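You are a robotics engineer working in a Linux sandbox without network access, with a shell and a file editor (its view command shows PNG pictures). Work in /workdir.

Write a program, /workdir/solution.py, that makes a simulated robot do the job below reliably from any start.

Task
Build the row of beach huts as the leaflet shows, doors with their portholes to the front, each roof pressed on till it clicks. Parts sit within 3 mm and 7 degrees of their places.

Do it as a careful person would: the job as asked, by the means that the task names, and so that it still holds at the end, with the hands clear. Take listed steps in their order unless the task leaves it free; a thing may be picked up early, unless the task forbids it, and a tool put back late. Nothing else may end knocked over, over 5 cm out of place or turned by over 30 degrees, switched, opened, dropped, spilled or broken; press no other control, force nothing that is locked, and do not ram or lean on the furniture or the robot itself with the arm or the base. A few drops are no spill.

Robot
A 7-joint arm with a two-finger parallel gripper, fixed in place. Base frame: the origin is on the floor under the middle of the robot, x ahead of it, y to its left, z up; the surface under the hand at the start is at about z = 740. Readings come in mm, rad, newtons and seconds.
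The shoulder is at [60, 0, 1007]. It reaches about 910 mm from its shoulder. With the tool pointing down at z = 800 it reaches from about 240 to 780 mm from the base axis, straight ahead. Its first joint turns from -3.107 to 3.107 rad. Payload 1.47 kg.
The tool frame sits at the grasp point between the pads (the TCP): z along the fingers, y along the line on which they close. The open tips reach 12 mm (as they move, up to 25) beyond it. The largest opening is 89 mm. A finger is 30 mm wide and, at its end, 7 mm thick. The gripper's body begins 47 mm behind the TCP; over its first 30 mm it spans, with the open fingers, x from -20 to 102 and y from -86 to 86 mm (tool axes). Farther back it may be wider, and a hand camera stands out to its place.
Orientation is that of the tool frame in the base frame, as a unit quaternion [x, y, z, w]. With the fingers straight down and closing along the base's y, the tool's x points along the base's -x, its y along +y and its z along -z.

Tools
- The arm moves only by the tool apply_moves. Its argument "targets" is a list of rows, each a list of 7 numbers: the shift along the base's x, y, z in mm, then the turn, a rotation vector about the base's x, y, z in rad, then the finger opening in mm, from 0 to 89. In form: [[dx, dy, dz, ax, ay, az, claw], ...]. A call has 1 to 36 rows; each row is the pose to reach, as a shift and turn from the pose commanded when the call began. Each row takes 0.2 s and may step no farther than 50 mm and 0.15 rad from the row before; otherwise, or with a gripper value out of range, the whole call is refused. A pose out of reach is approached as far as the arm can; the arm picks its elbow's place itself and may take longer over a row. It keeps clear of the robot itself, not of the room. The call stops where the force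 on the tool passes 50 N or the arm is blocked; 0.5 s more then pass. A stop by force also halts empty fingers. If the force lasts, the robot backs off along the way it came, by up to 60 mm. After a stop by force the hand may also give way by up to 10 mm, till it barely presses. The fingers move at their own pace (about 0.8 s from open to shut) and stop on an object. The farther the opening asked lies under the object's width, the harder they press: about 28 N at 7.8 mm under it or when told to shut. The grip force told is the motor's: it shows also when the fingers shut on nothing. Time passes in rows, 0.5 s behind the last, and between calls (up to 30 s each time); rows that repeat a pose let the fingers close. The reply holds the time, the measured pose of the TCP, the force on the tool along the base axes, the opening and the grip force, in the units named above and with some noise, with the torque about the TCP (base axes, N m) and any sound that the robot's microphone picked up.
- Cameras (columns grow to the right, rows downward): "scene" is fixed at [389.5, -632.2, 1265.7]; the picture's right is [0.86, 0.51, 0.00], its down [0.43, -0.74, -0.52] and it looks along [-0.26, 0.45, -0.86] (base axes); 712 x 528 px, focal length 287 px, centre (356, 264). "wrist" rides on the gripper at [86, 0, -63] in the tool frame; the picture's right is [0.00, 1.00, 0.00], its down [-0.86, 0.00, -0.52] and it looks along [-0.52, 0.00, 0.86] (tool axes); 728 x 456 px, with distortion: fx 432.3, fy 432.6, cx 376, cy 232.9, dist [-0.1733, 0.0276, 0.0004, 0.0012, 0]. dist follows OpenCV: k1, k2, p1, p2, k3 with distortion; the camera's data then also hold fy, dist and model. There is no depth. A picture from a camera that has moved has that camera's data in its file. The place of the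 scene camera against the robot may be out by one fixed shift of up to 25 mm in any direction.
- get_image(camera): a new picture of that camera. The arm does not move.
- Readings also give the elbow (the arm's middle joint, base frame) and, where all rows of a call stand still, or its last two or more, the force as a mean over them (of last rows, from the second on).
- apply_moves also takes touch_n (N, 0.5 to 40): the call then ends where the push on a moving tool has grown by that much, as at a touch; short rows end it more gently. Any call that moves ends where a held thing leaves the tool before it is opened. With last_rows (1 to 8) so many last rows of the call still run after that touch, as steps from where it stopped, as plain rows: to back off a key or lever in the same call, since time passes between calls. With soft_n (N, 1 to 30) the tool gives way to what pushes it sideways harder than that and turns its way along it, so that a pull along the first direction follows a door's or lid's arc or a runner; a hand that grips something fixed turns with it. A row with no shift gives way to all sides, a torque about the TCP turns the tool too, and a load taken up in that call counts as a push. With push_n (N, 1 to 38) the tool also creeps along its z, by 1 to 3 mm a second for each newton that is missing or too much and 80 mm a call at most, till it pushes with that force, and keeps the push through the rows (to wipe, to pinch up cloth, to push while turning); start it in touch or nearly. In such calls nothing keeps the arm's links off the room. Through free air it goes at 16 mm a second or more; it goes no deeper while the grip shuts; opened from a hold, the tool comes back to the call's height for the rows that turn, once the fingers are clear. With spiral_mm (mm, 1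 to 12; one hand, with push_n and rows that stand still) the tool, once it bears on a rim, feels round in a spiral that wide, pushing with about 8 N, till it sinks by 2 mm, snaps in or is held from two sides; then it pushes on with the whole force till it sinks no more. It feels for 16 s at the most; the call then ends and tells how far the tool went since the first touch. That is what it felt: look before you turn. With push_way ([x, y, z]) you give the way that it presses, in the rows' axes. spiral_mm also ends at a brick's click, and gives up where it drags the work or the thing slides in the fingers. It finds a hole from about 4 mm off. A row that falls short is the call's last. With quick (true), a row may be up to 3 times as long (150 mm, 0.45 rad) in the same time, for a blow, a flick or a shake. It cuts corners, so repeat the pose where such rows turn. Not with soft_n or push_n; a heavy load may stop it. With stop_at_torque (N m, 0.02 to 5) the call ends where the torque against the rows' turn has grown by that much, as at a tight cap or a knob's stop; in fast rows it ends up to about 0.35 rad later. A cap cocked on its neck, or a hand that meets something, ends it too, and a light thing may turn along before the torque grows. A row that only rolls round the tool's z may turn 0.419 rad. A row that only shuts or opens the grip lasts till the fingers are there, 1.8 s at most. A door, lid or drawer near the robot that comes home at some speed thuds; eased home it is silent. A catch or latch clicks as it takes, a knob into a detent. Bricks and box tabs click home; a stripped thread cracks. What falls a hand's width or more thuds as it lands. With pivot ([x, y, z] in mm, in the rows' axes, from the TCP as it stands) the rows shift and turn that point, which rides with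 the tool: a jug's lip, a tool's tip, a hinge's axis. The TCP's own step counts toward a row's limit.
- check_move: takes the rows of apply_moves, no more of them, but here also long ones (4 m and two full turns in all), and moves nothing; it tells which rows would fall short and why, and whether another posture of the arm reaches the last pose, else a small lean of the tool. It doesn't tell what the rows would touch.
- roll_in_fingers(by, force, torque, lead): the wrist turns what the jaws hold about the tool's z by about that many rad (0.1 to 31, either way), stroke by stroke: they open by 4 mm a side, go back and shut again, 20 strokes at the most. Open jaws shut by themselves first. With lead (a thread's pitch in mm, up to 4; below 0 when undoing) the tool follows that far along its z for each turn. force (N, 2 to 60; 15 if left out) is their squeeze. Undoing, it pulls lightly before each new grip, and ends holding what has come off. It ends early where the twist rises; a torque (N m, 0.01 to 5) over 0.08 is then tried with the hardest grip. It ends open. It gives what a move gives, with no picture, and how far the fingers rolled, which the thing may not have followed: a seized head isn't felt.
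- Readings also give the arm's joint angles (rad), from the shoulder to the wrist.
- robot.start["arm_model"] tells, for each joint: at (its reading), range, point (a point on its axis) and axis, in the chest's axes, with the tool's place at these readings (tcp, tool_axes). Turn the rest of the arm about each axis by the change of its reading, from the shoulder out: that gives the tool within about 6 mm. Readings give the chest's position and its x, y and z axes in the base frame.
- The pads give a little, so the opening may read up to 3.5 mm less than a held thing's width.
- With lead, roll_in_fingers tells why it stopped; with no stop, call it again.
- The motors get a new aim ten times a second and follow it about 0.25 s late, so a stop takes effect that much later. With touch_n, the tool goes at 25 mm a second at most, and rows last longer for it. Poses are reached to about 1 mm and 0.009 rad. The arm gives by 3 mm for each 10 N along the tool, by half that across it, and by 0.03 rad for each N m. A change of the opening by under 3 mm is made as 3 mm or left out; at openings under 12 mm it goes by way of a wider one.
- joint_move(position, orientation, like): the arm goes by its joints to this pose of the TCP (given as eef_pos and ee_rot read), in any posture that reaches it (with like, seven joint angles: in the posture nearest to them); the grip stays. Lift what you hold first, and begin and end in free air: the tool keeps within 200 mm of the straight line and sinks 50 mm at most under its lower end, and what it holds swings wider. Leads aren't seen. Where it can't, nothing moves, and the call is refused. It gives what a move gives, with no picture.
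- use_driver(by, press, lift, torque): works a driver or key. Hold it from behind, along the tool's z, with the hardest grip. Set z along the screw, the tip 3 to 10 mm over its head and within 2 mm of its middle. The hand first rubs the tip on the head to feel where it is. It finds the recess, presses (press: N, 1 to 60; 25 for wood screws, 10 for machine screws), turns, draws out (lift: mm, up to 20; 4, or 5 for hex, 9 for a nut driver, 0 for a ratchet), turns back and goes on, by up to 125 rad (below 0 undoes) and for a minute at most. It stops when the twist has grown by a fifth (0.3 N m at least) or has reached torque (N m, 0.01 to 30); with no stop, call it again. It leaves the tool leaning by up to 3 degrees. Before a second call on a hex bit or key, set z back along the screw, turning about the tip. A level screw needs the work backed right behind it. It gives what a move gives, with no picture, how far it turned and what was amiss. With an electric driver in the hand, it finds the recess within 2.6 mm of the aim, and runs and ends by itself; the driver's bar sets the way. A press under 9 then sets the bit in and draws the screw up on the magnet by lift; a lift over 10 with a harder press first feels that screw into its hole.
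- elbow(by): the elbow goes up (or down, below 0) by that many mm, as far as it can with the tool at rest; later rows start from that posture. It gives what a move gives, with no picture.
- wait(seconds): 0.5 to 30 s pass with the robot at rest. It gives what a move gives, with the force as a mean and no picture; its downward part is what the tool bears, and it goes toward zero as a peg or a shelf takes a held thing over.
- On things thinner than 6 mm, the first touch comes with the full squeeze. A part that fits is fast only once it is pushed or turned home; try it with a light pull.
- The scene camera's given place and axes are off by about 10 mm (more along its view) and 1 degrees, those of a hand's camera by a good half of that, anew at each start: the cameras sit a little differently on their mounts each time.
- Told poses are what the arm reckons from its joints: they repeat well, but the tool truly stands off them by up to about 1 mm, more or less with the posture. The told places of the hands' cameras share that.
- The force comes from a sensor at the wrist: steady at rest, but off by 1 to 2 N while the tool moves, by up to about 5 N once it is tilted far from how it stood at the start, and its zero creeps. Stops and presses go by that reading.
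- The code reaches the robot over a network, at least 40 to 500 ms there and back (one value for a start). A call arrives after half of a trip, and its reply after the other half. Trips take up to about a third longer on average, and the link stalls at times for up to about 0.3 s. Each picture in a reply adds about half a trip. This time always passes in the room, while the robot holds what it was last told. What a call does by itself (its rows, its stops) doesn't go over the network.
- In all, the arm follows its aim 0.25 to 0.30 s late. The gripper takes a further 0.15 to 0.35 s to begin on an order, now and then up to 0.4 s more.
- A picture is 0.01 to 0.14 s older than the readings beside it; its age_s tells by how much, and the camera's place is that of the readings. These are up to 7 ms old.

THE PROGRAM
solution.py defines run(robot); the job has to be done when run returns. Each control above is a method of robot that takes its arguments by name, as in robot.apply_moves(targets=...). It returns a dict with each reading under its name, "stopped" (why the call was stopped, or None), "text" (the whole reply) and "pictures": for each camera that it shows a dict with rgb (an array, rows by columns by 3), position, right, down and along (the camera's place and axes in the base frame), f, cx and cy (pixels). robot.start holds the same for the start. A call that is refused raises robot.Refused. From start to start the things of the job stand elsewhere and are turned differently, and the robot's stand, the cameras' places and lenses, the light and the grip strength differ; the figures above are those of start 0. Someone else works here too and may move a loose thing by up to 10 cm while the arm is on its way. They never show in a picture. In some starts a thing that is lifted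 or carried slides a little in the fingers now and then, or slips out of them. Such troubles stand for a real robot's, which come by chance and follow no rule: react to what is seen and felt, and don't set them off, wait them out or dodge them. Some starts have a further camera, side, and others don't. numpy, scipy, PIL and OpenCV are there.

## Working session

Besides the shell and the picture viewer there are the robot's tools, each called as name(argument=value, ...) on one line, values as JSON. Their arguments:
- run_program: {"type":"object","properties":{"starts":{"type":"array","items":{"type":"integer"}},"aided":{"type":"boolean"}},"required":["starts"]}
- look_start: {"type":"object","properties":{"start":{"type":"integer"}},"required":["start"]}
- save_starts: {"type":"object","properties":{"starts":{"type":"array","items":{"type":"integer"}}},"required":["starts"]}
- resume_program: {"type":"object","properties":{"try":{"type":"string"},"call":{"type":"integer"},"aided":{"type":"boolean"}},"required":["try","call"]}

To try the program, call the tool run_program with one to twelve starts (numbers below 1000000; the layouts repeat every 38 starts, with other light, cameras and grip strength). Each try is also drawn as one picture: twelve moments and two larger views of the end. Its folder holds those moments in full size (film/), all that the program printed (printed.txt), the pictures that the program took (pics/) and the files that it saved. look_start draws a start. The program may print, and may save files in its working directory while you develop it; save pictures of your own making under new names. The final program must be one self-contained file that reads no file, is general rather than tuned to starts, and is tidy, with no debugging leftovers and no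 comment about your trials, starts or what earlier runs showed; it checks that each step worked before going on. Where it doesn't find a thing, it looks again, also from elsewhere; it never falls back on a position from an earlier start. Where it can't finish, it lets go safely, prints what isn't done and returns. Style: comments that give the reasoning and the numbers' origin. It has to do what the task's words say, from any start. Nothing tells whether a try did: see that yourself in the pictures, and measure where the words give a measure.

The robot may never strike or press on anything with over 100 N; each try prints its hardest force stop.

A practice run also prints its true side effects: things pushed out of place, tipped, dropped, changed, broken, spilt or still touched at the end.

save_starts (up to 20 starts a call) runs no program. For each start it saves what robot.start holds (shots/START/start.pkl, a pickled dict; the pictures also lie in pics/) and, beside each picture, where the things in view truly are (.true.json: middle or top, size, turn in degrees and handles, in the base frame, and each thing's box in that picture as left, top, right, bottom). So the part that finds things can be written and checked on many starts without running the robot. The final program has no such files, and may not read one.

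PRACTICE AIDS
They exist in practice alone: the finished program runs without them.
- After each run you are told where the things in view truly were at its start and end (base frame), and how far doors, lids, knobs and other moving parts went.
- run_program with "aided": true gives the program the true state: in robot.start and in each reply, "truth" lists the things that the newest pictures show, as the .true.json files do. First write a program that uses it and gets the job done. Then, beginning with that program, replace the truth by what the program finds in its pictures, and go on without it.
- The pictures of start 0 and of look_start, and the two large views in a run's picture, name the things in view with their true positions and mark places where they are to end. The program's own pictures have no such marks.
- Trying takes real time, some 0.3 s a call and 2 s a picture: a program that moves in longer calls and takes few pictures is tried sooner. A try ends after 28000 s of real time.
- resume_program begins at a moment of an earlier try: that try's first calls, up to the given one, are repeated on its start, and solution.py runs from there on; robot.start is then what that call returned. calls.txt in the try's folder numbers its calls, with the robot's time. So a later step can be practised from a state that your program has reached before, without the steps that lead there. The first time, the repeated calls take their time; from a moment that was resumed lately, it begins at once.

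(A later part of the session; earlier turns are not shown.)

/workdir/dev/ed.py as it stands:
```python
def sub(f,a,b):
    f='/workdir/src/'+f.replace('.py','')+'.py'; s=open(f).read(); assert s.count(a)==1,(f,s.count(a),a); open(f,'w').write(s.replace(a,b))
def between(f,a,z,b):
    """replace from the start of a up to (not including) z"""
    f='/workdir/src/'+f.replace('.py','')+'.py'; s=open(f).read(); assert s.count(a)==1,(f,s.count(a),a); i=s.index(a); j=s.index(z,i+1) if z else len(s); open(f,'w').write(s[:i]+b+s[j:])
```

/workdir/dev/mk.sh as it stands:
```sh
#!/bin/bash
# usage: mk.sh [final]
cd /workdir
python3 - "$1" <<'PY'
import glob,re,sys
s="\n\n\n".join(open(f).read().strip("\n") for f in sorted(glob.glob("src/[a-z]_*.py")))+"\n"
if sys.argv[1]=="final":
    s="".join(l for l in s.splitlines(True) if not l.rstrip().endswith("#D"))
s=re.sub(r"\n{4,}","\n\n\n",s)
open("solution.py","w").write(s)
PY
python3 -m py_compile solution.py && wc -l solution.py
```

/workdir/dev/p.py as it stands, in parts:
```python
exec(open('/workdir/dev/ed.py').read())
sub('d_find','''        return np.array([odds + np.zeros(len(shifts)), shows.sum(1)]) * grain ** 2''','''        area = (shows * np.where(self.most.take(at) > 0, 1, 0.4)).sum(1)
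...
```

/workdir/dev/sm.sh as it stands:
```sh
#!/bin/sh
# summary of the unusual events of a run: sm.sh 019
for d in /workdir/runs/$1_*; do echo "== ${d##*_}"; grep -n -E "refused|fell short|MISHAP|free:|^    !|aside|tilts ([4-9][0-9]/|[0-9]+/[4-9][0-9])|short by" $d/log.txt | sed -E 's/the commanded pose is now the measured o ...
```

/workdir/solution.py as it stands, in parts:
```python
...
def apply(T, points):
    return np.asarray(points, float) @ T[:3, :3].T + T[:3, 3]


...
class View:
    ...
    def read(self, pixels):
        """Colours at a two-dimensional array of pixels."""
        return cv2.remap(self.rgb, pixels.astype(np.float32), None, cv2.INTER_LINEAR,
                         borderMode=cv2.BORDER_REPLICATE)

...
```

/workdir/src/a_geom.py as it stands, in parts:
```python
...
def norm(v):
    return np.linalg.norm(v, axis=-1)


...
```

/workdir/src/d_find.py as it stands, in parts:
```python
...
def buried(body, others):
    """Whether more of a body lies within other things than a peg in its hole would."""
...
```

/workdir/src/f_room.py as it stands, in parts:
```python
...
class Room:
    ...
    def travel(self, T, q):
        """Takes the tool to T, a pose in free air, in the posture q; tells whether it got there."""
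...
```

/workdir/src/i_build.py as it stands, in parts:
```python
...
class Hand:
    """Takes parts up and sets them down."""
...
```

View /workdir/v/a.png

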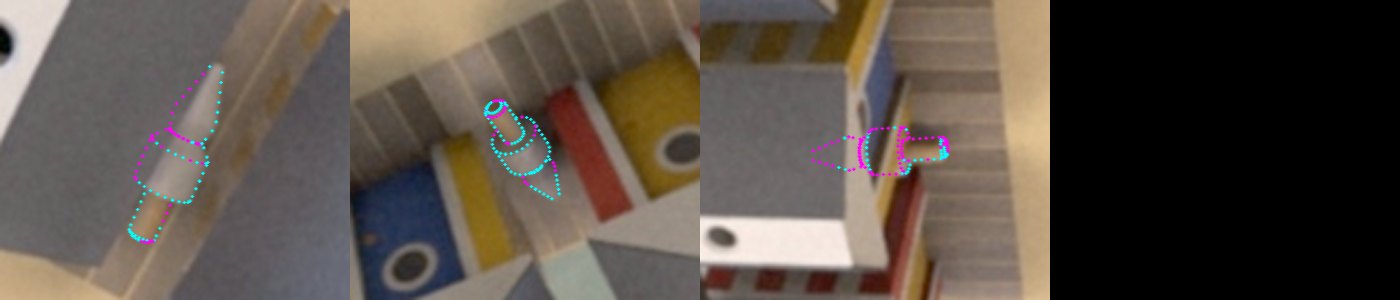

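run_program(starts=[131,143,154,155,156])

```text
start 131: the program ran to its end; ended at 1551 s after 658 calls; force stops 0; side effects: none; picture: runs/029_start131/film.png
truly, at the start (base frame, mm): model beach middle [473.0, -476.0, 756.0], turned -137.0 degrees; red beach hut middle [600.0, -241.0, 774.0], turned 110.0 degrees; yellow hut door middle [293.0, -619.0, 775.0], turned -135.0 degrees; finial middle [170.0, -802.0, 768.0], turned 113.0 degrees; yellow beach hut middle [665.0, -74.0, 774.0], turned -66.0 degrees; blue hut door middle [336.0, -661.0, 775.0], turned -135.0 degrees; finial middle [172.0, -604.0, 754.0], turned 40.0 degrees; green beach hut middle [549.0, -188.0, 774.0], turned -139.0 degrees; red hut door middle [244.0, -668.0, 775.0], turned -135.0 degrees; finial middle [228.0, -640.0, 768.0], turned 22.0 degrees; blue beach hut middle [615.0, -131.0, 774.0], turned -139.0 degrees; green hut door middle [286.0, -711.0, 775.0], turned -135.0 degrees; finial middle [208.0, -706.0, 768.0], turned -147.0 degrees; rowing boat middle [-13.0, -648.0, 753.0], turned 24.0 degrees; gull post middle [36.0, -587.0, 768.0], turned -18.0 degrees; parasol middle [380.0, -690.0, 771.0], turned 38.0 degrees
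truly, at the end (base frame, mm): model beach middle [473.0, -476.0, 756.0], turned -137.0 degrees; red beach hut middle [582.0, -429.0, 786.0], turned -137.0 degrees; yellow hut door middle [568.0, -415.0, 785.0], turned -137.0 degrees; finial middle [474.0, -530.0, 843.0], turned 67.0 degrees; yellow beach hut middle [528.0, -481.0, 786.0], turned -137.0 degrees; blue hut door middle [514.0, -466.0, 785.0], turned -137.0 degrees; finial middle [419.0, -581.0, 843.0], turned -19.0 degrees; green beach hut middle [474.0, -530.0, 786.0], turned -137.0 degrees; red hut door middle [460.0, -516.0, 785.0], turned -137.0 degrees; finial middle [582.0, -429.0, 843.0], turned 46.0 degrees; blue beach hut middle [419.0, -581.0, 786.0], turned -137.0 degrees; green hut door middle [406.0, -566.0, 785.0], turned -137.0 degrees; finial middle [527.0, -481.0, 843.0], turned -100.0 degrees; rowing boat middle [510.0, -377.0, 764.0], turned -137.0 degrees; gull post middle [354.0, -523.0, 779.0], turned -137.0 degrees; parasol middle [408.0, -473.0, 780.0], turned -77.0 degrees
The row of beach huts is built.

start 143: the program ran to its end; ended at 1893 s after 772 calls; force stops 0; side effects: none; picture: runs/029_start143/film.png
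truly, at the start (base frame, mm): model beach middle [452.0, -318.0, 756.0], turned -133.0 degrees; red beach hut middle [583.0, -130.0, 774.0], turned -139.0 degrees; yellow hut door middle [293.0, -477.0, 775.0], turned -135.0 degrees; finial middle [276.0, -225.0, 760.0], turned -71.0 degrees; yellow beach hut middle [657.0, 52.0, 774.0], turned -139.0 degrees; blue hut door middle [336.0, -520.0, 775.0], turned -135.0 degrees; finial middle [223.0, -495.0, 768.0], turned -101.0 degrees; green beach hut middle [525.0, -65.0, 774.0], turned -139.0 degrees; red hut door middle [244.0, -527.0, 775.0], turned -135.0 degrees; finial middle [188.0, -556.0, 754.0], turned -135.0 degrees; blue beach hut middle [591.0, -7.0, 774.0], turned -139.0 degrees; green hut door middle [286.0, -569.0, 775.0], turned -135.0 degrees; finial middle [177.0, -454.0, 768.0], turned -89.0 degrees; rowing boat middle [252.0, -679.0, 753.0], turned 13.0 degrees; gull post middle [304.0, -648.0, 768.0], turned 23.0 degrees; parasol middle [131.0, -677.0, 770.0], turned 29.0 degrees
truly, at the end (base frame, mm): model beach middle [452.0, -318.0, 756.0], turned -133.0 degrees; red beach hut middle [557.0, -263.0, 786.0], turned -133.0 degrees; yellow hut door middle [542.0, -250.0, 785.0], turned -133.0 degrees; finial middle [557.0, -263.0, 843.0], turned -60.0 degrees; yellow beach hut middle [506.0, -318.0, 786.0], turned -133.0 degrees; blue hut door middle [492.0, -304.0, 785.0], turned -132.0 degrees; finial middle [457.0, -372.0, 843.0], turned -46.0 degrees; green beach hut middle [457.0, -372.0, 786.0], turned -132.0 degrees; red hut door middle [442.0, -358.0, 785.0], turned -133.0 degrees; finial middle [406.0, -426.0, 843.0], turned -124.0 degrees; blue beach hut middle [406.0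, -426.0, 786.0], turned -133.0 degrees; green hut door middle [391.0, -412.0, 785.0], turned -132.0 degrees; finial middle [506.0, -318.0, 843.0], turned -42.0 degrees; rowing boat middle [482.0, -216.0, 764.0], turned -132.0 degrees; gull post middle [337.0, -373.0, 779.0], turned -133.0 degrees; parasol middle [387.0, -319.0, 780.0], turned 47.0 degrees
finial: the fingers didn't close on it.
boat: the fingers didn't close on it.
boat: the fingers didn't close on it.
The row of beach huts is built.

start 154: the program ran to its end; ended at 1623 s after 633 calls; force stops 0; side effects: none; picture: runs/029_start154/film.png
truly, at the start (base frame, mm): model beach middle [361.0, -296.0, 756.0], turned -129.0 degrees; red beach hut middle [508.0, -100.0, 774.0], turned -140.0 degrees; yellow hut door middle [223.0, -477.0, 775.0], turned -135.0 degrees; finial middle [28.0, -638.0, 760.0], turned 47.0 degrees; yellow beach hut middle [587.0, 80.0, 774.0], turned -140.0 degrees; blue hut door middle [265.0, -520.0, 775.0], turned -135.0 degrees; finial middle [182.0, -477.0, 768.0], turned 81.0 degrees; green beach hut middle [453.0, -33.0, 774.0], turned -140.0 degrees; red hut door middle [173.0, -527.0, 775.0], turned -135.0 degrees; finial middle [128.0, -528.0, 768.0], turned -20.0 degrees; blue beach hut middle [520.0, 23.0, 774.0], turned -140.0 degrees; green hut door middle [216.0, -569.0, 775.0], turned -135.0 degrees; finial middle [134.0, -426.0, 768.0], turned -153.0 degrees; rowing boat middle [55.0, -581.0, 759.0], turned -157.0 degrees; gull post middle [205.0, -656.0, 768.0], turned 60.0 degrees; parasol middle [-21.0, -460.0, 770.0], turned 178.0 degrees
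truly, at the end (base frame, mm): model beach middle [361.0, -296.0, 756.0], turned -129.0 degrees; red beach hut middle [463.0, -236.0, 786.0], turned -129.0 degrees; yellow hut door middle [447.0, -224.0, 785.0], turned -129.0 degrees; finial middle [463.0, -237.0, 843.0], turned 130.0 degrees; yellow beach hut middle [416.0, -293.0, 786.0], turned -129.0 degrees; blue hut door middle [401.0, -281.0, 785.0], turned -130.0 degrees; finial middle [369.0, -350.0, 843.0], turned 97.0 degrees; green beach hut middle [369.0, -350.0, 786.0], turned -129.0 degrees; red hut door middle [353.0, -338.0, 785.0], turned -129.0 degrees; finial middle [321.0, -407.0, 843.0], turned -4.0 degrees; blue beach hut middle [322.0, -407.0, 786.0], turned -129.0 degrees; green hut door middle [306.0, -394.0, 785.0], turned -130.0 degrees; finial middle [416.0, -293.0, 843.0], turned -141.0 degrees; rowing boat middle [385.0, -193.0, 764.0], turned -130.0 degrees; gull post middle [250.0, -358.0, 779.0], turned -129.0 degrees; parasol middle [296.0, -301.0, 780.0], turned -129.0 degrees
blue hut: it slipped out of the fingers.
The row of beach huts is built.

start 155: the program ran to its end; ended at 1531 s after 636 calls; force stops 0; side effects: none; picture: runs/029_start155/film.png
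truly, at the start (base frame, mm): model beach middle [465.0, -318.0, 756.0], turned -128.0 degrees; red beach hut middle [612.0, -122.0, 774.0], turned -133.0 degrees; yellow hut door middle [293.0, -477.0, 775.0], turned -135.0 degrees; finial middle [6.0, -502.0, 760.0], turned 175.0 degrees; yellow beach hut middle [681.0, 71.0, 774.0], turned -139.0 degrees; blue hut door middle [336.0, -520.0, 775.0], turned -135.0 degrees; finial middle [226.0, -512.0, 768.0], turned 60.0 degrees; green beach hut middle [548.0, -44.0, 774.0], turned -139.0 degrees; red hut door middle [244.0, -527.0, 775.0], turned -135.0 degrees; finial middle [205.0, -454.0, 770.0], turned 159.0 degrees; blue beach hut middle [615.0, 14.0, 774.0], turned -139.0 degrees; green hut door middle [286.0, -569.0, 775.0], turned -135.0 degrees; finial middle [147.0, -491.0, 768.0], turned 102.0 degrees; rowing boat middle [340.0, -610.0, 751.0], turned 23.0 degrees; gull post middle [115.0, -394.0, 768.0], turned -169.0 degrees; parasol middle [228.0, -612.0, 778.0], turned 53.0 degrees
truly, at the end (base frame, mm): model beach middle [465.0, -318.0, 756.0], turned -128.0 degrees; red beach hut middle [564.0, -254.0, 786.0], turned -128.0 degrees; yellow hut door middle [548.0, -242.0, 785.0], turned -127.0 degrees; finial middle [564.0, -254.0, 843.0], turned -110.0 degrees; yellow beach hut middle [519.0, -313.0, 786.0], turned -128.0 degrees; blue hut door middle [504.0, -301.0, 785.0], turned -128.0 degrees; finial middle [474.0, -372.0, 843.0], turned 92.0 degrees; green beach hut middle [474.0, -372.0, 786.0], turned -127.0 degrees; red hut door middle [459.0, -360.0, 785.0], turned -127.0 degrees; finial middle [520.0, -312.0, 843.0], turned -162.0 degrees; blue beach hut middle [429.0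, -430.0, 786.0], turned -128.0 degrees; green hut door middle [414.0, -418.0, 785.0], turned -128.0 degrees; finial middle [429.0, -429.0, 843.0], turned 147.0 degrees; rowing boat middle [486.0, -214.0, 764.0], turned -128.0 degrees; gull post middle [356.0, -383.0, 779.0], turned -128.0 degrees; parasol middle [401.0, -324.0, 780.0], turned 112.0 degrees
finial: it slipped out of the fingers.
buoy: it slipped out of the fingers.
The row of beach huts is built.

start 156: the program ran to its end; ended at 1448 s after 598 calls; force stops 0; side effects: none; picture: runs/029_start156/film.png
truly, at the start (base frame, mm): model beach middle [368.0, -374.0, 756.0], turned -135.0 degrees; red beach hut middle [512.0, -195.0, 774.0], turned 160.0 degrees; yellow hut door middle [223.0, -548.0, 775.0], turned -135.0 degrees; finial middle [15.0, -530.0, 768.0], turned -166.0 degrees; yellow beach hut middle [583.0, -14.0, 774.0], turned 89.0 degrees; blue hut door middle [265.0, -590.0, 775.0], turned -135.0 degrees; finial middle [134.0, -515.0, 768.0], turned 170.0 degrees; green beach hut middle [457.0, -133.0, 774.0], turned -130.0 degrees; red hut door middle [173.0, -598.0, 775.0], turned -135.0 degrees; finial middle [104.0, -614.0, 768.0], turned 144.0 degrees; blue beach hut middle [513.0, -65.0, 774.0], turned -130.0 degrees; green hut door middle [216.0, -640.0, 775.0], turned -135.0 degrees; finial middle [73.0, -573.0, 768.0], turned 127.0 degrees; rowing boat middle [-5.0, -657.0, 751.0], turned 5.0 degrees; gull post middle [13.0, -719.0, 768.0], turned -174.0 degrees; parasol middle [258.0, -665.0, 770.0], turned 121.0 degrees
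truly, at the end (base frame, mm): model beach middle [368.0, -374.0, 756.0], turned -135.0 degrees; red beach hut middle [475.0, -324.0, 786.0], turned -135.0 degrees; yellow hut door middle [461.0, -309.0, 785.0], turned -136.0 degrees; finial middle [475.0, -324.0, 843.0], turned -132.0 degrees; yellow beach hut middle [422.0, -376.0, 786.0], turned -135.0 degrees; blue hut door middle [408.0, -362.0, 785.0], turned -135.0 degrees; finial middle [422.0, -376.0, 843.0], turned -149.0 degrees; green beach hut middle [370.0, -428.0, 786.0], turned -136.0 degrees; red hut door middle [356.0, -414.0, 785.0], turned -136.0 degrees; finial middle [318.0, -480.0, 843.0], turned -164.0 degrees; blue beach hut middle [318.0, -480.0, 786.0], turned -135.0 degrees; green hut door middle [303.0, -466.0, 785.0], turned -135.0 degrees; finial middle [370.0, -429.0, 843.0], turned 169.0 degrees; rowing boat middle [402.0, -274.0, 764.0], turned -135.0 degrees; gull post middle [251.0, -424.0, 779.0], turned -135.0 degrees; parasol middle [303.0, -372.0, 780.0], turned 105.0 degrees
The row of beach huts is built.
```

```bash
cd /workdir && sh dev/sm.sh 029 150; grep -c "round the front" runs/029*/log.txt; grep -n -B4 -A3 "didn't close" runs/029_start143/log.txt | cut -c1-170; n=$(grep -n "MISHAP finial" runs/029_start155/log.txt | cut -d: -f1); sed -n "$((n-8)),$((n+10))p" runs/029_start155/log.txt | cut -c1-170
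```

```text
== start131
222:finial blue hut aside finial: cost 0.9 tilts 0/0 w13.0 rise 0 call 465
227:finial blue hut: cost 7.1 tilts 70/20 w13.0 rise 5 call 485
231: refused 1 [-0.7 0.16 -0.05 2.29 1.57 1.12 -2.39] [-1.18 0.62 -0.01 1.24 0.34 1.42 1.13]
278:boat aside boat: cost 6.2 tilts 30/60 w58.7 rise 0 call 593
== start143
233:finial blue hut: cost 7.4 tilts 0/90 w13.0 rise 5 call 489
236: MISHAP finial: the fingers didn't close on it call 500
239:finial blue hut aside finial: cost 0.7 tilts 0/0 w13.0 rise 0 call 507
244:finial blue hut: cost 6.9 tilts 60/30 w13.0 rise 6 call 529
298:boat aside boat: cost 0.8 tilts 0/0 w58.7 rise 0 call 647
301: MISHAP boat: the fingers didn't close on it call 657
303:boat aside boat: cost 1.5 tilts 3/0 w58.7 rise 0 call 664
306: MISHAP boat: the fingers didn't close on it call 675
308:boat aside boat: cost 1.8 tilts 7/10 w23.2 rise 0 call 683
313:boat aside boat: cost 6.2 tilts 48/40 w58.7 rise 0 call 703
== start154
46: ! stopped in row 17: the held thing left the tool; [] [0.8 0.1 0.1] 42.0 140
47: MISHAP blue hut: it slipped out of the fingers call 140
268: refused 1 [-0.98 0.5 -0.75 1.57 0.35 1.22 2.53] [-1.23 -0.46 0.63 2.46 0.3 1.08 3.04]
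== start155
204: ! stopped in row 3: the held thing left the tool; [] [ 0.1 -0.3 0.6] 4.0 443
205: MISHAP finial: it slipped out of the fingers call 443
251: ! stopped in row 12: the held thing left the tool; ['heard: thud'] [0.2 0.8 0.2] 24.8 537
252: MISHAP buoy: it slipped out of the fingers call 537
== start156
252:buoy: cost 4.4 tilts 11/40 w32.4 rise 2 call 535
runs/029_start131/log.txt:14
runs/029_start143/log.txt:12
runs/029_start154/log.txt:12
runs/029_start155/log.txt:13
runs/029_start156/log.txt:12
232-    sits [ 0.8 -0.4  0. ] [-0.1  0.2  0. ]
233-finial on the roof on the blue hut: cost 7.4 tilts 0/90 w13.0 rise 5 call 489 view 103
234-    seen finial [-0.2  0.2  0.1] [ 0.   0.  -0.6] 2.4 0.45
235-    grip 0.0 13.0 [-0.3 -0.9  8.8] [ 1.  -3.3  6.2]
236:  MISHAP finial: the fingers didn't close on it call 500 view 105
237-    seen buoy [-0.   0.  -0.2] [ 0.   0.  -0.1] 2.4 0.65
238-    seen finial [ 1.6 -1.   0.1] [-0.  -0.   2.1] 2.1 0.37
239-finial on the roof on the blue hut aside finial: cost 0.7 tilts 0/0 w13.0 rise 0 call 507 view 108
--
297-    sits [ 0.3  0.2 -1.2] [ 0.   0.  -0.1]
298-boat aside boat: cost 0.8 tilts 0/0 w58.7 rise 0 call 647 view 135
299-    seen boat [-0.   0.1  0. ] [ 1.1 -2.7  0.4] 2.7 0.52
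300-    grip 51.2 58.7 [-0.9 -1.   2.8] [ 0.2 -0.5  1.4]
301:  MISHAP boat: the fingers didn't close on it call 657 view 137
302-    seen boat [2.  0.6 0.1] [-0.   0.   0.2] 2.6 0.47
303-boat aside boat: cost 1.5 tilts 3/0 w58.7 rise 0 call 664 view 140
304-    seen boat [-0.4 -0.1  0. ] [ 0.   0.  -0.2] 2.6 0.51
305-    grip 51.6 58.7 [-0.7 -1.7  3.1] [-0.2 -0.4  1.1]
306:  MISHAP boat: the fingers didn't close on it call 675 view 142
307-    seen boat [ 1.2 -0.  -0.2] [-0.1  0.   0.2] 2.6 0.44
308-boat aside boat: cost 1.8 tilts 7/10 w23.2 rise 0 call 683 view 145
309-    seen boat [-0.1 -0.   0.1] [-0.1  0.  -0. ] 2.8 0.50
    tap [0. 0.] left 9.3 of 12.0 [-0.3 -0.1  0.2] [-0.4  0.4]
    in: left -0.6 [ 0.  -0.6  1.8]
    seen finial [0.2 0.  0. ] [0.  0.  9.2] 0.3 0.37
    sits [ 0.2 -0.1  0. ] [-0.2  0.2  0. ]
finial on the roof on the green hut: cost 0.8 tilts 0/0 w13.0 rise 0 call 432 view 96
    seen finial [ 0.3 -0.2  0.1] [-0.   0.  -3.1] 2.3 0.55
    grip 12.8 13.0 [0.1 0.  0.6] [ 0.1  0.5 -0.3]
    ! stopped in row 3: the held thing left the tool; the commanded pose is now the measured one [] [ 0.1 -0.3  0.6] 4.0 443
  MISHAP finial: it slipped out of the fingers call 443 view 98
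    seen gull [-0.2  0.4 -0.2] [0.  0.  0.3] 2.4 0.35
    seen finial [ 0.2 -0.2 -0.3] [-0.  -0.  12.9] 1.4 0.52
found finial [ 329. -150.    7.] 0 1.7 0.51
missing
finial on the roof on the green hut: cost 0.5 tilts 0/0 w13.0 rise 0 call 450 view 101
    seen finial [-0.1 -0.3  0.1] [-0.   0.   7.1] 1.4 0.46
    grip 12.8 13.0 [0.6 0.2 0.9] [ 0.2 -0.1 -0.3]
    round the front
    held [-0.1  0.  -0.1] 0.0 2.4 0.70* | [-0.   0.  -0.3] -0.0 2.3 0.63 | [-0.3 -0.  -0.1] 0.1 2.4 0.53 | 
    beach [-0.1 -0.1 -0.3] 0.36
```

run_program(starts=[2057,30411,7778,45120,913])

```text
start 2057: the program ran to its end; ended at 1399 s after 618 calls; force stops 0; side effects: none; picture: runs/030_start2057/film.png
truly, at the start (base frame, mm): model beach middle [532.0, -319.0, 756.0], turned -132.0 degrees; red beach hut middle [623.0, -59.0, 774.0], turned -148.0 degrees; yellow hut door middle [337.0, -436.0, 775.0], turned -136.0 degrees; finial middle [267.0, -614.0, 768.0], turned -65.0 degrees; yellow beach hut middle [716.0, 99.0, 774.0], turned -162.0 degrees; blue hut door middle [379.0, -479.0, 775.0], turned -136.0 degrees; finial middle [258.0, -472.0, 768.0], turned 135.0 degrees; green beach hut middle [576.0, 14.0, 774.0], turned -148.0 degrees; red hut door middle [287.0, -485.0, 775.0], turned -136.0 degrees; finial middle [190.0, -490.0, 768.0], turned 86.0 degrees; blue beach hut middle [651.0, 61.0, 774.0], turned -148.0 degrees; green hut door middle [329.0, -528.0, 775.0], turned -136.0 degrees; finial middle [245.0, -504.0, 768.0], turned 4.0 degrees; rowing boat middle [386.0, -558.0, 751.0], turned -29.0 degrees; gull post middle [83.0, -506.0, 768.0], turned 7.0 degrees; parasol middle [39.0, -469.0, 770.0], turned 122.0 degrees
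truly, at the end (base frame, mm): model beach middle [532.0, -319.0, 756.0], turned -132.0 degrees; red beach hut middle [636.0, -264.0, 786.0], turned -132.0 degrees; yellow hut door middle [621.0, -251.0, 785.0], turned -132.0 degrees; finial middle [636.0, -264.0, 843.0], turned -7.0 degrees; yellow beach hut middle [586.0, -318.0, 786.0], turned -132.0 degrees; blue hut door middle [571.0, -305.0, 785.0], turned -131.0 degrees; finial middle [537.0, -373.0, 843.0], turned -157.0 degrees; green beach hut middle [537.0, -373.0, 786.0], turned -132.0 degrees; red hut door middle [522.0, -360.0, 785.0], turned -132.0 degrees; finial middle [586.0, -319.0, 843.0], turned 114.0 degrees; blue beach hut middle [487.0, -429.0, 786.0], turned -132.0 degrees; green hut door middle [473.0, -415.0, 785.0], turned -132.0 degrees; finial middle [487.0, -428.0, 843.0], turned 42.0 degrees; rowing boat middle [561.0, -217.0, 764.0], turned -132.0 degrees; gull post middle [418.0, -376.0, 779.0], turned -132.0 degrees; parasol middle [467.0, -321.0, 780.0], turned 168.0 degrees
roof: it slipped out of the fingers.
The row of beach huts is built.

start 30411: the program ran to its end; ended at 1654 s after 709 calls; force stops 0; side effects: none; picture: runs/030_start30411/film.png
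truly, at the start (base frame, mm): model beach middle [534.0, -377.0, 756.0], turned -131.0 degrees; red beach hut middle [636.0, -147.0, 774.0], turned -52.0 degrees; yellow hut door middle [331.0, -513.0, 775.0], turned -136.0 degrees; finial middle [355.0, -535.0, 768.0], turned 135.0 degrees; yellow beach hut middle [700.0, 34.0, 774.0], turned -138.0 degrees; blue hut door middle [373.0, -556.0, 775.0], turned -136.0 degrees; finial middle [225.0, -570.0, 768.0], turned 179.0 degrees; green beach hut middle [569.0, -83.0, 774.0], turned -138.0 degrees; red hut door middle [281.0, -562.0, 775.0], turned -136.0 degrees; finial middle [176.0, -530.0, 768.0], turned 74.0 degrees; blue beach hut middle [634.0, -24.0, 774.0], turned -138.0 degrees; green hut door middle [322.0, -605.0, 775.0], turned -136.0 degrees; finial middle [277.0, -526.0, 768.0], turned -82.0 degrees; rowing boat middle [326.0, -663.0, 751.0], turned -68.0 degrees; gull post middle [417.0, -602.0, 768.0], turned -162.0 degrees; parasol middle [97.0, -498.0, 768.0], turned 39.0 degrees
truly, at the end (base frame, mm): model beach middle [534.0, -377.0, 756.0], turned -131.0 degrees; red beach hut middle [637.0, -319.0, 786.0], turned -131.0 degrees; yellow hut door middle [622.0, -305.0, 785.0], turned -131.0 degrees; finial middle [491.0, -486.0, 843.0], turned 144.0 degrees; yellow beach hut middle [588.0, -375.0, 786.0], turned -131.0 degrees; blue hut door middle [573.0, -362.0, 785.0], turned -131.0 degrees; finial middle [588.0, -375.0, 843.0], turned -129.0 degrees; green beach hut middle [540.0, -431.0, 786.0], turned -131.0 degrees; red hut door middle [525.0, -418.0, 785.0], turned -131.0 degrees; finial middle [540.0, -431.0, 843.0], turned 166.0 degrees; blue beach hut middle [491.0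, -486.0, 786.0], turned -131.0 degrees; green hut door middle [476.0, -474.0, 785.0], turned -131.0 degrees; finial middle [637.0, -319.0, 843.0], turned -49.0 degrees; rowing boat middle [560.0, -274.0, 764.0], turned -131.0 degrees; gull post middle [421.0, -435.0, 779.0], turned -131.0 degrees; parasol middle [469.0, -380.0, 780.0], turned -11.0 degrees
finial: it slipped out of the fingers.
The row of beach huts is built.

start 7778: the program ran to its end; ended at 1528 s after 648 calls; force stops 0; side effects: none; picture: runs/030_start7778/film.png
truly, at the start (base frame, mm): model beach middle [480.0, -326.0, 756.0], turned -131.0 degrees; red beach hut middle [571.0, -108.0, 774.0], turned -133.0 degrees; yellow hut door middle [293.0, -477.0, 775.0], turned -135.0 degrees; yellow beach hut middle [627.0, 102.0, 774.0], turned -170.0 degrees; blue hut door middle [336.0, -520.0, 775.0], turned -135.0 degrees; green beach hut middle [508.0, -48.0, 774.0], turned -133.0 degrees; red hut door middle [244.0, -527.0, 775.0], turned -135.0 degrees; blue beach hut middle [569.0, 16.0, 774.0], turned -133.0 degrees; green hut door middle [286.0, -569.0, 775.0], turned -135.0 degrees; rowing boat middle [174.0, -307.0, 753.0], turned -174.0 degrees; gull post middle [202.0, -642.0, 776.0], turned -83.0 degrees; parasol middle [102.0, -419.0, 771.0], turned -48.0 degrees; hut roof middle [632.0, -44.0, 762.0], turned -133.0 degrees; hut roof middle [755.0, -40.0, 762.0], turned -133.0 degrees; hut roof middle [703.0, -118.0, 762.0], turned 124.0 degrees; hut roof middle [621.0, -169.0, 762.0], turned 32.0 degrees
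truly, at the end (base frame, mm): model beach middle [480.0, -326.0, 756.0], turned -131.0 degrees; red beach hut middle [583.0, -269.0, 786.0], turned -131.0 degrees; yellow hut door middle [568.0, -256.0, 785.0], turned -131.0 degrees; finial middle [534.0, -324.0, 843.0], turned 107.0 degrees; yellow beach hut middle [534.0, -324.0, 786.0], turned -131.0 degrees; blue hut door middle [520.0, -311.0, 785.0], turned -131.0 degrees; finial middle [583.0, -269.0, 843.0], turned -85.0 degrees; green beach hut middle [486.0, -380.0, 786.0], turned -131.0 degrees; red hut door middle [470.0, -367.0, 785.0], turned -130.0 degrees; finial middle [437.0, -436.0, 843.0], turned 176.0 degrees; blue beach hut middle [437.0, -436.0, 786.0], turned -131.0 degrees; green hut door middle [421.0, -423.0, 785.0], turned -131.0 degrees; finial middle [486.0, -380.0, 843.0], turned -141.0 degrees; rowing boat middle [507.0, -223.0, 764.0], turned -131.0 degrees; gull post middle [366.0, -384.0, 779.0], turned -132.0 degrees; parasol middle [415.0, -328.0, 780.0], turned -11.0 degrees
The row of beach huts is built.

start 45120: the program ran to its end; ended at 1580 s after 723 calls; force stops 0; side effects: none; picture: runs/030_start45120/film.png
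truly, at the start (base frame, mm): model beach middle [519.0, -1.0, 756.0], turned -77.0 degrees; red beach hut middle [484.0, 227.0, 774.0], turned -89.0 degrees; yellow hut door middle [545.0, -230.0, 775.0], turned -90.0 degrees; finial middle [333.0, -151.0, 760.0], turned 134.0 degrees; yellow beach hut middle [395.0, 402.0, 774.0], turned -89.0 degrees; blue hut door middle [605.0, -230.0, 775.0], turned -90.0 degrees; finial middle [449.0, -363.0, 768.0], turned -75.0 degrees; green beach hut middle [397.0, 226.0, 774.0], turned -89.0 degrees; red hut door middle [545.0, -300.0, 775.0], turned -90.0 degrees; finial middle [480.0, -305.0, 770.0], turned -90.0 degrees; blue beach hut middle [396.0, 314.0, 774.0], turned -89.0 degrees; green hut door middle [605.0, -300.0, 775.0], turned -90.0 degrees; finial middle [524.0, -343.0, 768.0], turned 71.0 degrees; rowing boat middle [664.0, -341.0, 751.0], turned -55.0 degrees; gull post middle [336.0, -414.0, 768.0], turned -53.0 degrees; parasol middle [548.0, -489.0, 770.0], turned -160.0 degrees
truly, at the end (base frame, mm): model beach middle [519.0, -1.0, 756.0], turned -77.0 degrees; red beach hut middle [533.0, 116.0, 786.0], turned -77.0 degrees; yellow hut door middle [513.0, 112.0, 785.0], turned -77.0 degrees; finial middle [566.0, -28.0, 843.0], turned 157.0 degrees; yellow beach hut middle [550.0, 44.0, 786.0], turned -77.0 degrees; blue hut door middle [530.0, 40.0, 785.0], turned -77.0 degrees; finial middle [550.0, 44.0, 843.0], turned 24.0 degrees; green beach hut middle [566.0, -28.0, 786.0], turned -77.0 degrees; red hut door middle [546.0, -33.0, 785.0], turned -77.0 degrees; finial middle [534.0, 116.0, 843.0], turned -35.0 degrees; blue beach hut middle [582.0, -101.0, 786.0], turned -77.0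 degrees; green hut door middle [563.0, -105.0, 785.0], turned -77.0 degrees; finial middle [582.0, -101.0, 843.0], turned 92.0 degrees; rowing boat middle [452.0, 82.0, 764.0], turned -77.0 degrees; gull post middle [499.0, -126.0, 779.0], turned -78.0 degrees; parasol middle [483.0, -55.0, 780.0], turned -137.0 degrees
green hut: it slipped out of the fingers.
finial: it slipped out of the fingers.
The row of beach huts is built.

start 913: the program ran to its end; ended at 1485 s after 650 calls; force stops 0; side effects: none; picture: runs/030_start913/film.png
truly, at the start (base frame, mm): model beach middle [520.0, -429.0, 756.0], turned -135.0 degrees; red beach hut middle [646.0, -225.0, 774.0], turned -140.0 degrees; yellow hut door middle [329.0, -583.0, 775.0], turned -135.0 degrees; finial middle [93.0, -685.0, 760.0], turned 128.0 degrees; yellow beach hut middle [726.0, -46.0, 774.0], turned -140.0 degrees; blue hut door middle [371.0, -626.0, 775.0], turned -135.0 degrees; finial middle [190.0, -585.0, 768.0], turned -51.0 degrees; green beach hut middle [591.0, -158.0, 774.0], turned -140.0 degrees; red hut door middle [279.0, -633.0, 775.0], turned -135.0 degrees; finial middle [257.0, -607.0, 768.0], turned 85.0 degrees; blue beach hut middle [659.0, -102.0, 774.0], turned -140.0 degrees; green hut door middle [322.0, -675.0, 775.0], turned -135.0 degrees; finial middle [247.0, -677.0, 768.0], turned 156.0 degrees; rowing boat middle [229.0, -456.0, 759.0], turned -178.0 degrees; gull post middle [145.0, -503.0, 768.0], turned 58.0 degrees; parasol middle [42.0, -652.0, 771.0], turned 51.0 degrees
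truly, at the end (base frame, mm): model beach middle [520.0, -429.0, 756.0], turned -135.0 degrees; red beach hut middle [627.0, -379.0, 786.0], turned -135.0 degrees; yellow hut door middle [613.0, -366.0, 785.0], turned -135.0 degrees; finial middle [626.0, -379.0, 843.0], turned 162.0 degrees; yellow beach hut middle [575.0, -432.0, 786.0], turned -135.0 degrees; blue hut door middle [560.0, -418.0, 785.0], turned -135.0 degrees; finial middle [575.0, -432.0, 843.0], turned -18.0 degrees; green beach hut middle [522.0, -483.0, 786.0], turned -135.0 degrees; red hut door middle [507.0, -469.0, 785.0], turned -135.0 degrees; finial middle [521.0, -483.0, 843.0], turned 137.0 degrees; blue beach hut middle [469.0, -535.0, 786.0], turned -136.0 degrees; green hut door middle [456.0, -521.0, 785.0], turned -135.0 degrees; finial middle [469.0, -536.0, 843.0], turned 178.0 degrees; rowing boat middle [554.0, -329.0, 764.0], turned -136.0 degrees; gull post middle [403.0, -479.0, 779.0], turned -135.0 degrees; parasol middle [455.0, -427.0, 780.0], turned 45.0 degrees
The row of beach huts is built.
```

```bash
cd /workdir && sh dev/sm.sh 030 150
grep -h "sits" runs/029*/log.txt runs/030*/log.txt | python3 -c "
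import sys,re,numpy as np
a=np.array([[float(x) for x in re.findall(r'-?\d+\.?\d*',l)] for l in sys.stdin]); d=np.linalg.norm(a[:,:3],axis=1); t=np.linalg.norm(a[:,3:],axis=1); print(len(a),np.sort(d)[-8:],np.sort(t)[-8:])"
```

```text
== start2057
157: ! stopped in row 19: the held thing left the tool; ['heard: thud'] [-0.1 0.2 -0.3] 46.1 356
158: MISHAP roof: it slipped out of the fingers call 356
== start30411
177: ! stopped in row 16: the held thing left the tool; ['heard: thud'] [ 0.5 0. -0.9] 0.8 409
178: MISHAP finial: it slipped out of the fingers call 409
210:finial green hut aside finial: cost 6.0 tilts 30/30 w13.0 rise 0 call 467
215:finial green hut: cost 6.9 tilts 60/30 w13.0 rise 6 call 489
273:parasol: cost 4.8 tilts 50/40 w40.0 rise 0 call 611
290:boat aside boat: cost 0.7 tilts 0/0 w26.6 rise 0 call 647
== start45120
46: ! stopped in row 7: the held thing left the tool; [] [ 0.1 -0.1 -0.4] 41.1 167
47: MISHAP green hut: it slipped out of the fingers call 167
221: ! stopped in row 12: the held thing left the tool; ['heard: thud'] [-0.2 -0.1 -0.2] 4.4 504
222: MISHAP finial: it slipped out of the fingers call 504
242:finial blue hut aside finial: cost 3.5 tilts 0/0 w40 rise 0 call 537
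247:finial blue hut: cost 7.4 tilts 50/40 w13.0 rise 6 call 557
== start7778
248:buoy: cost 7.0 tilts 40/40 w32.4 rise 0 call 535
252: refused 1 [-1.34 0.09 0.2 2.18 0.98 0.56 -1.57] [-0.46 0.05 -0. 2.16 -0.85 1.02 1.94]
261:boat aside boat: cost 0.7 tilts 12/10 w58.7 rise 0 call 564
266:boat aside boat: cost 5.3 tilts 60/30 w58.7 rise 0 call 584
== start913
166:roof blue hut: cost 3.9 tilts 40/40 w57.0 rise 0 call 372
262:buoy: cost 6.7 tilts 40/40 w32.4 rise 0 call 562
274:boat aside boat: cost 2.3 tilts 3/40 w58.7 rise 0 call 588
207 [ 1.51657509  1.6         1.61245155  1.67928556  1.80554701  1.84390889
  2.13775583 15.55184876] [  3.02324329   5.82237065   8.43208159  11.7392504  179.6
 179.80005562 179.9        179.90027793]
```

```bash
cd /workdir && sed -n 1,40p src/a_geom.py; sed -n 1,58p src/b_kit.py
```

```text
"""Builds the row of beach huts that the leaflet shows.

Everything is measured with the wrist camera: solid models of the kit are laid over its pictures,
first by their colours and then by their edges. The program finds the beach, sets the camera true
on it, reads the colours off the leaflet and takes stock of the parts. Each part is then taken with
a grasp that suits both where it lies and its seat, sighted together with that seat, lowered by
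touch, and looked at before the next is begun. After a slip or a miss it looks again and plans anew.
"""

import copy
import functools
import itertools
import math
import re

import cv2
import numpy as np
from scipy.spatial import ConvexHull
from scipy.spatial.transform import Rotation

# ----------------------------------------------------------------------------------------
# Poses (4 x 4 matrices, mm and rad) and solid models
# ----------------------------------------------------------------------------------------

CALLS = [0] #D
def log(*a, **k): print(*a, **k, file=open("log.txt", "a")) #D
EX, EY, EZ = np.eye(3)
DEG = math.pi / 180


def pose(at=(0, 0, 0), turn=(0, 0, 0)):
    """A pose from a position and either a rotation vector or a rotation matrix."""
    T = np.eye(4)
    turn = np.asarray(turn, float)
    T[:3, :3] = turn if turn.ndim == 2 else cv2.Rodrigues(turn)[0]
    T[:3, 3] = at
    return T


def apply(T, points):
# ----------------------------------------------------------------------------------------
# The kit. Sizes (mm) and colours are measured off close-ups of the things themselves. A part's
# origin is where it bears on its seat; the beach's is the middle of its top, y towards the huts.
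# ----------------------------------------------------------------------------------------

# Each paint's tone against the green table top (see tones), and its spread in even light.
PAINT_TABLE = {
    "table": ((0, 0, 0), (0.03, 0.015, 0.15)),
    "felt": ((0, -0.11, -0.27), (0.04, 0.02, 0.2)),
    "wood": ((0.6, -0.04, 0), (0.13, 0.035, 0.33)),
    "sand": ((0.52, 0.01, 0.28), (0.09, 0.03, 0.2)),
    "plank": ((0.33, -0.08, -0.03), (0.11, 0.03, 0.22)),
    "brown": ((0.53, -0.1, -0.5), (0.19, 0.05, 0.38)),
    "hole": ((0.55, -0.04, -1.1), (0.3, 0.08, 0.55)),
    "white": ((0.05, -0.1, 0.27), (0.11, 0.025, 0.3)),
    "slate": ((-0.08, -0.12, -0.58), (0.13, 0.025, 0.25)),
    "grey": ((-0.08, -0.11, -0.1), (0.13, 0.025, 0.3)),
    "black": ((0.05, -0.1, -1.45), (0.25, 0.05, 0.35)),
    "red": ((1.05, -0.53, -0.87), (0.3, 0.14, 0.6)),
    "yellow": ((1.47, 0.37, -0.55), (0.4, 0.17, 0.55)),
    "green": ((-0.26, 0.5, -0.9), (0.22, 0.2, 0.62)),
    "blue": ((-1.0, -0.16, -0.72), (0.28, 0.07, 0.6)),
    "orange": ((1.3, -0.1, -0.2), (0.37, 0.09, 0.28)),
}
PAINTS = list(PAINT_TABLE)
PAINT_TONE, EVEN_SPREAD = np.array(list(PAINT_TABLE.values()), np.float32).transpose(1, 0, 2)
RAW_SPREAD = np.hypot(EVEN_SPREAD, np.float32((0.07, 0.02, 0.25)))    # with glare and shadows left in


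def chamfered(xs, ys, z0, z1, c):
    """A block whose edges at the end z1 are chamfered by c."""
    inner = box((xs[0] + c, xs[1] - c), (ys[0] + c, ys[1] - c), [z1])
    return np.vstack([box(xs, ys, (z0, z1 - math.copysign(c, z1 - z0))), inner])


def facing(corners, axis):
    """Corners of a solid that was made about z, turned so that its z lies along axis."""
    return apply(pose(turn=swing(EZ, axis)), corners)


def ball(radius, at):
    return lathe([(radius * math.sin(a), -radius * math.cos(a)) for a in np.arange(0.3, 3, 0.51)], 12, at)


def peg(radius, length):
    return lathe([(radius - 0.8, -length), (radius, 0.8 - length), (radius, 0)], 20)


def sector(profile, start, end, pieces):
    return np.array([r * level(a) + z * EZ for r, z in profile
                     for a in np.linspace(start, end, pieces + 1)])


HUT_X = (-111, -37, 37, 111)    # the four plinths along the beach


def beach_solids():
    solids = [("sand", box(both(148), both(75), (-20, 0))),
```

```bash
cd /workdir && cp solution.py v/debug_030.py && sh dev/mk.sh final && awk 'length>120' solution.py; grep -n "CALLS\|LOG\|#D\|log(\|pickle\|open(" solution.py; python3 -m pyflakes solution.py 2>&1 | head; python3 - <<'PY'
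import ast,re
src=open('/workdir/solution.py').read(); t=ast.parse(src)
for f in ast.walk(t):
    if isinstance(f,ast.FunctionDef):
        st={n.id for n in ast.walk(f) if isinstance(n,ast.Name) and isinstance(n.ctx,ast.Store)}; ld={n.id for n in ast.walk(f) if isinstance(n,ast.Name) and isinstance(n.ctx,ast.Load)}
        if st-ld-{'_'}: print(f.name,st-ld-{'_'})
        if len(re.findall(r'\b'+f.name+r'\b',src))<2 and not f.name.startswith('__'): print('unused',f.name)
PY
grep -n -i "start [0-9]\|trial\|earlier run\|practice\|layout\|truth" solution.py; sed -n '/^def run/,$p' solution.py; sed -n '/    def travel/,/    def _low_way/p' solution.py
```

```text
2387 solution.py
441:    return np.log(rgb + np.float32(4)) @ mix
690:            self.odds[paint] = np.clip(np.log(density / self.ground), -3, self.most) * self.clear
python3.13: No module named pyflakes
unused run
def run(robot):
    builder = Builder(robot)
    try:
        builder.build()
    except (GiveUp, robot.Refused) as reason:
        print(f"Stopped: {reason}.")
    finally:
        builder.finish()
    undone = [str(step) for step in builder.steps if not step.body] if builder.steps else ["anything"]
    print(f"Not done: {'; '.join(undone)}." if undone else "The row of beach huts is built.")
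    def travel(self, T, q):
        """Takes the tool to T, a pose in free air, in the posture q; tells whether it got there."""
        arm, load = self.arm, self.load()
        way = self._low_way(T, q, load)
        if way:
            if arm.follow(way, 45):
                return False
            if arm.is_at(T):
                return True
        # joint_move may sink by 50 mm, so it is begun and ended that far over the things.
        ceiling = 50 + max(apply(b.T, b.shape.all)[:, 2].max() for b in self.bodies if b is not self.leaflet)

        def raised(P, like):
            """P lifted to that height, or as far towards it as the arm gets in its posture."""
            solid = moved(P, load)
            for lift in max(0, ceiling - (solid[:, 2] - solid[:, 3]).min()) * np.array((1, 0.7, 0.4)):
                above, _ = arm.kinematics.draw_in([shifted(P, lift * EZ)], [like])
                if above is not None:
                    return above[0]
            return P

        above = raised(arm.T, arm.joints)
        if (above - arm.T)[2, 3] > 3 and arm.follow([shifted(arm.aim, 15 * EZ), above]):
            return False
        for stops in self._routes(raised(T, q), q, load):
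            stopped = next(filter(None, (arm.jump(*stop) for stop in stops)), None)
            if stopped != NO_WAY:
                return not (stopped or arm.follow([shifted(T, min(15, max(0, (arm.T - T)[2, 3])) * EZ), T]))
        return False

    def _low_way(self, T, q, load):
```

```bash
cd /workdir && python3 - <<'PY'
exec(open('/workdir/dev/ed.py').read())
sub('f_room','''        ceiling = 50 + max(apply(b.T, b.shape.all)[:, 2].max() for b in self.bodies if b is not self.leaflet)
''','''        tops = [apply(b.T, b.shape.all)[:, 2].max() for b in self.bodies if b is not self.leaflet]
        ceiling = 50 + max(tops, default=self.table + 100)
''')
PY
sh dev/mk.sh final && awk 'length>120' solution.py; md5sum solution.py; cp solution.py v/final_a.py; python3 -c "print([(s,s%38) for s in (5001,61234,8842,72015,399,12786,90007,2468,33333,650)])"
```

```text
2388 solution.py
089302593ce0e779e3f7690db9d07b45  solution.py
[(5001, 23), (61234, 16), (8842, 26), (72015, 5), (399, 19), (12786, 18), (90007, 23), (2468, 36), (33333, 7), (650, 4)]
```

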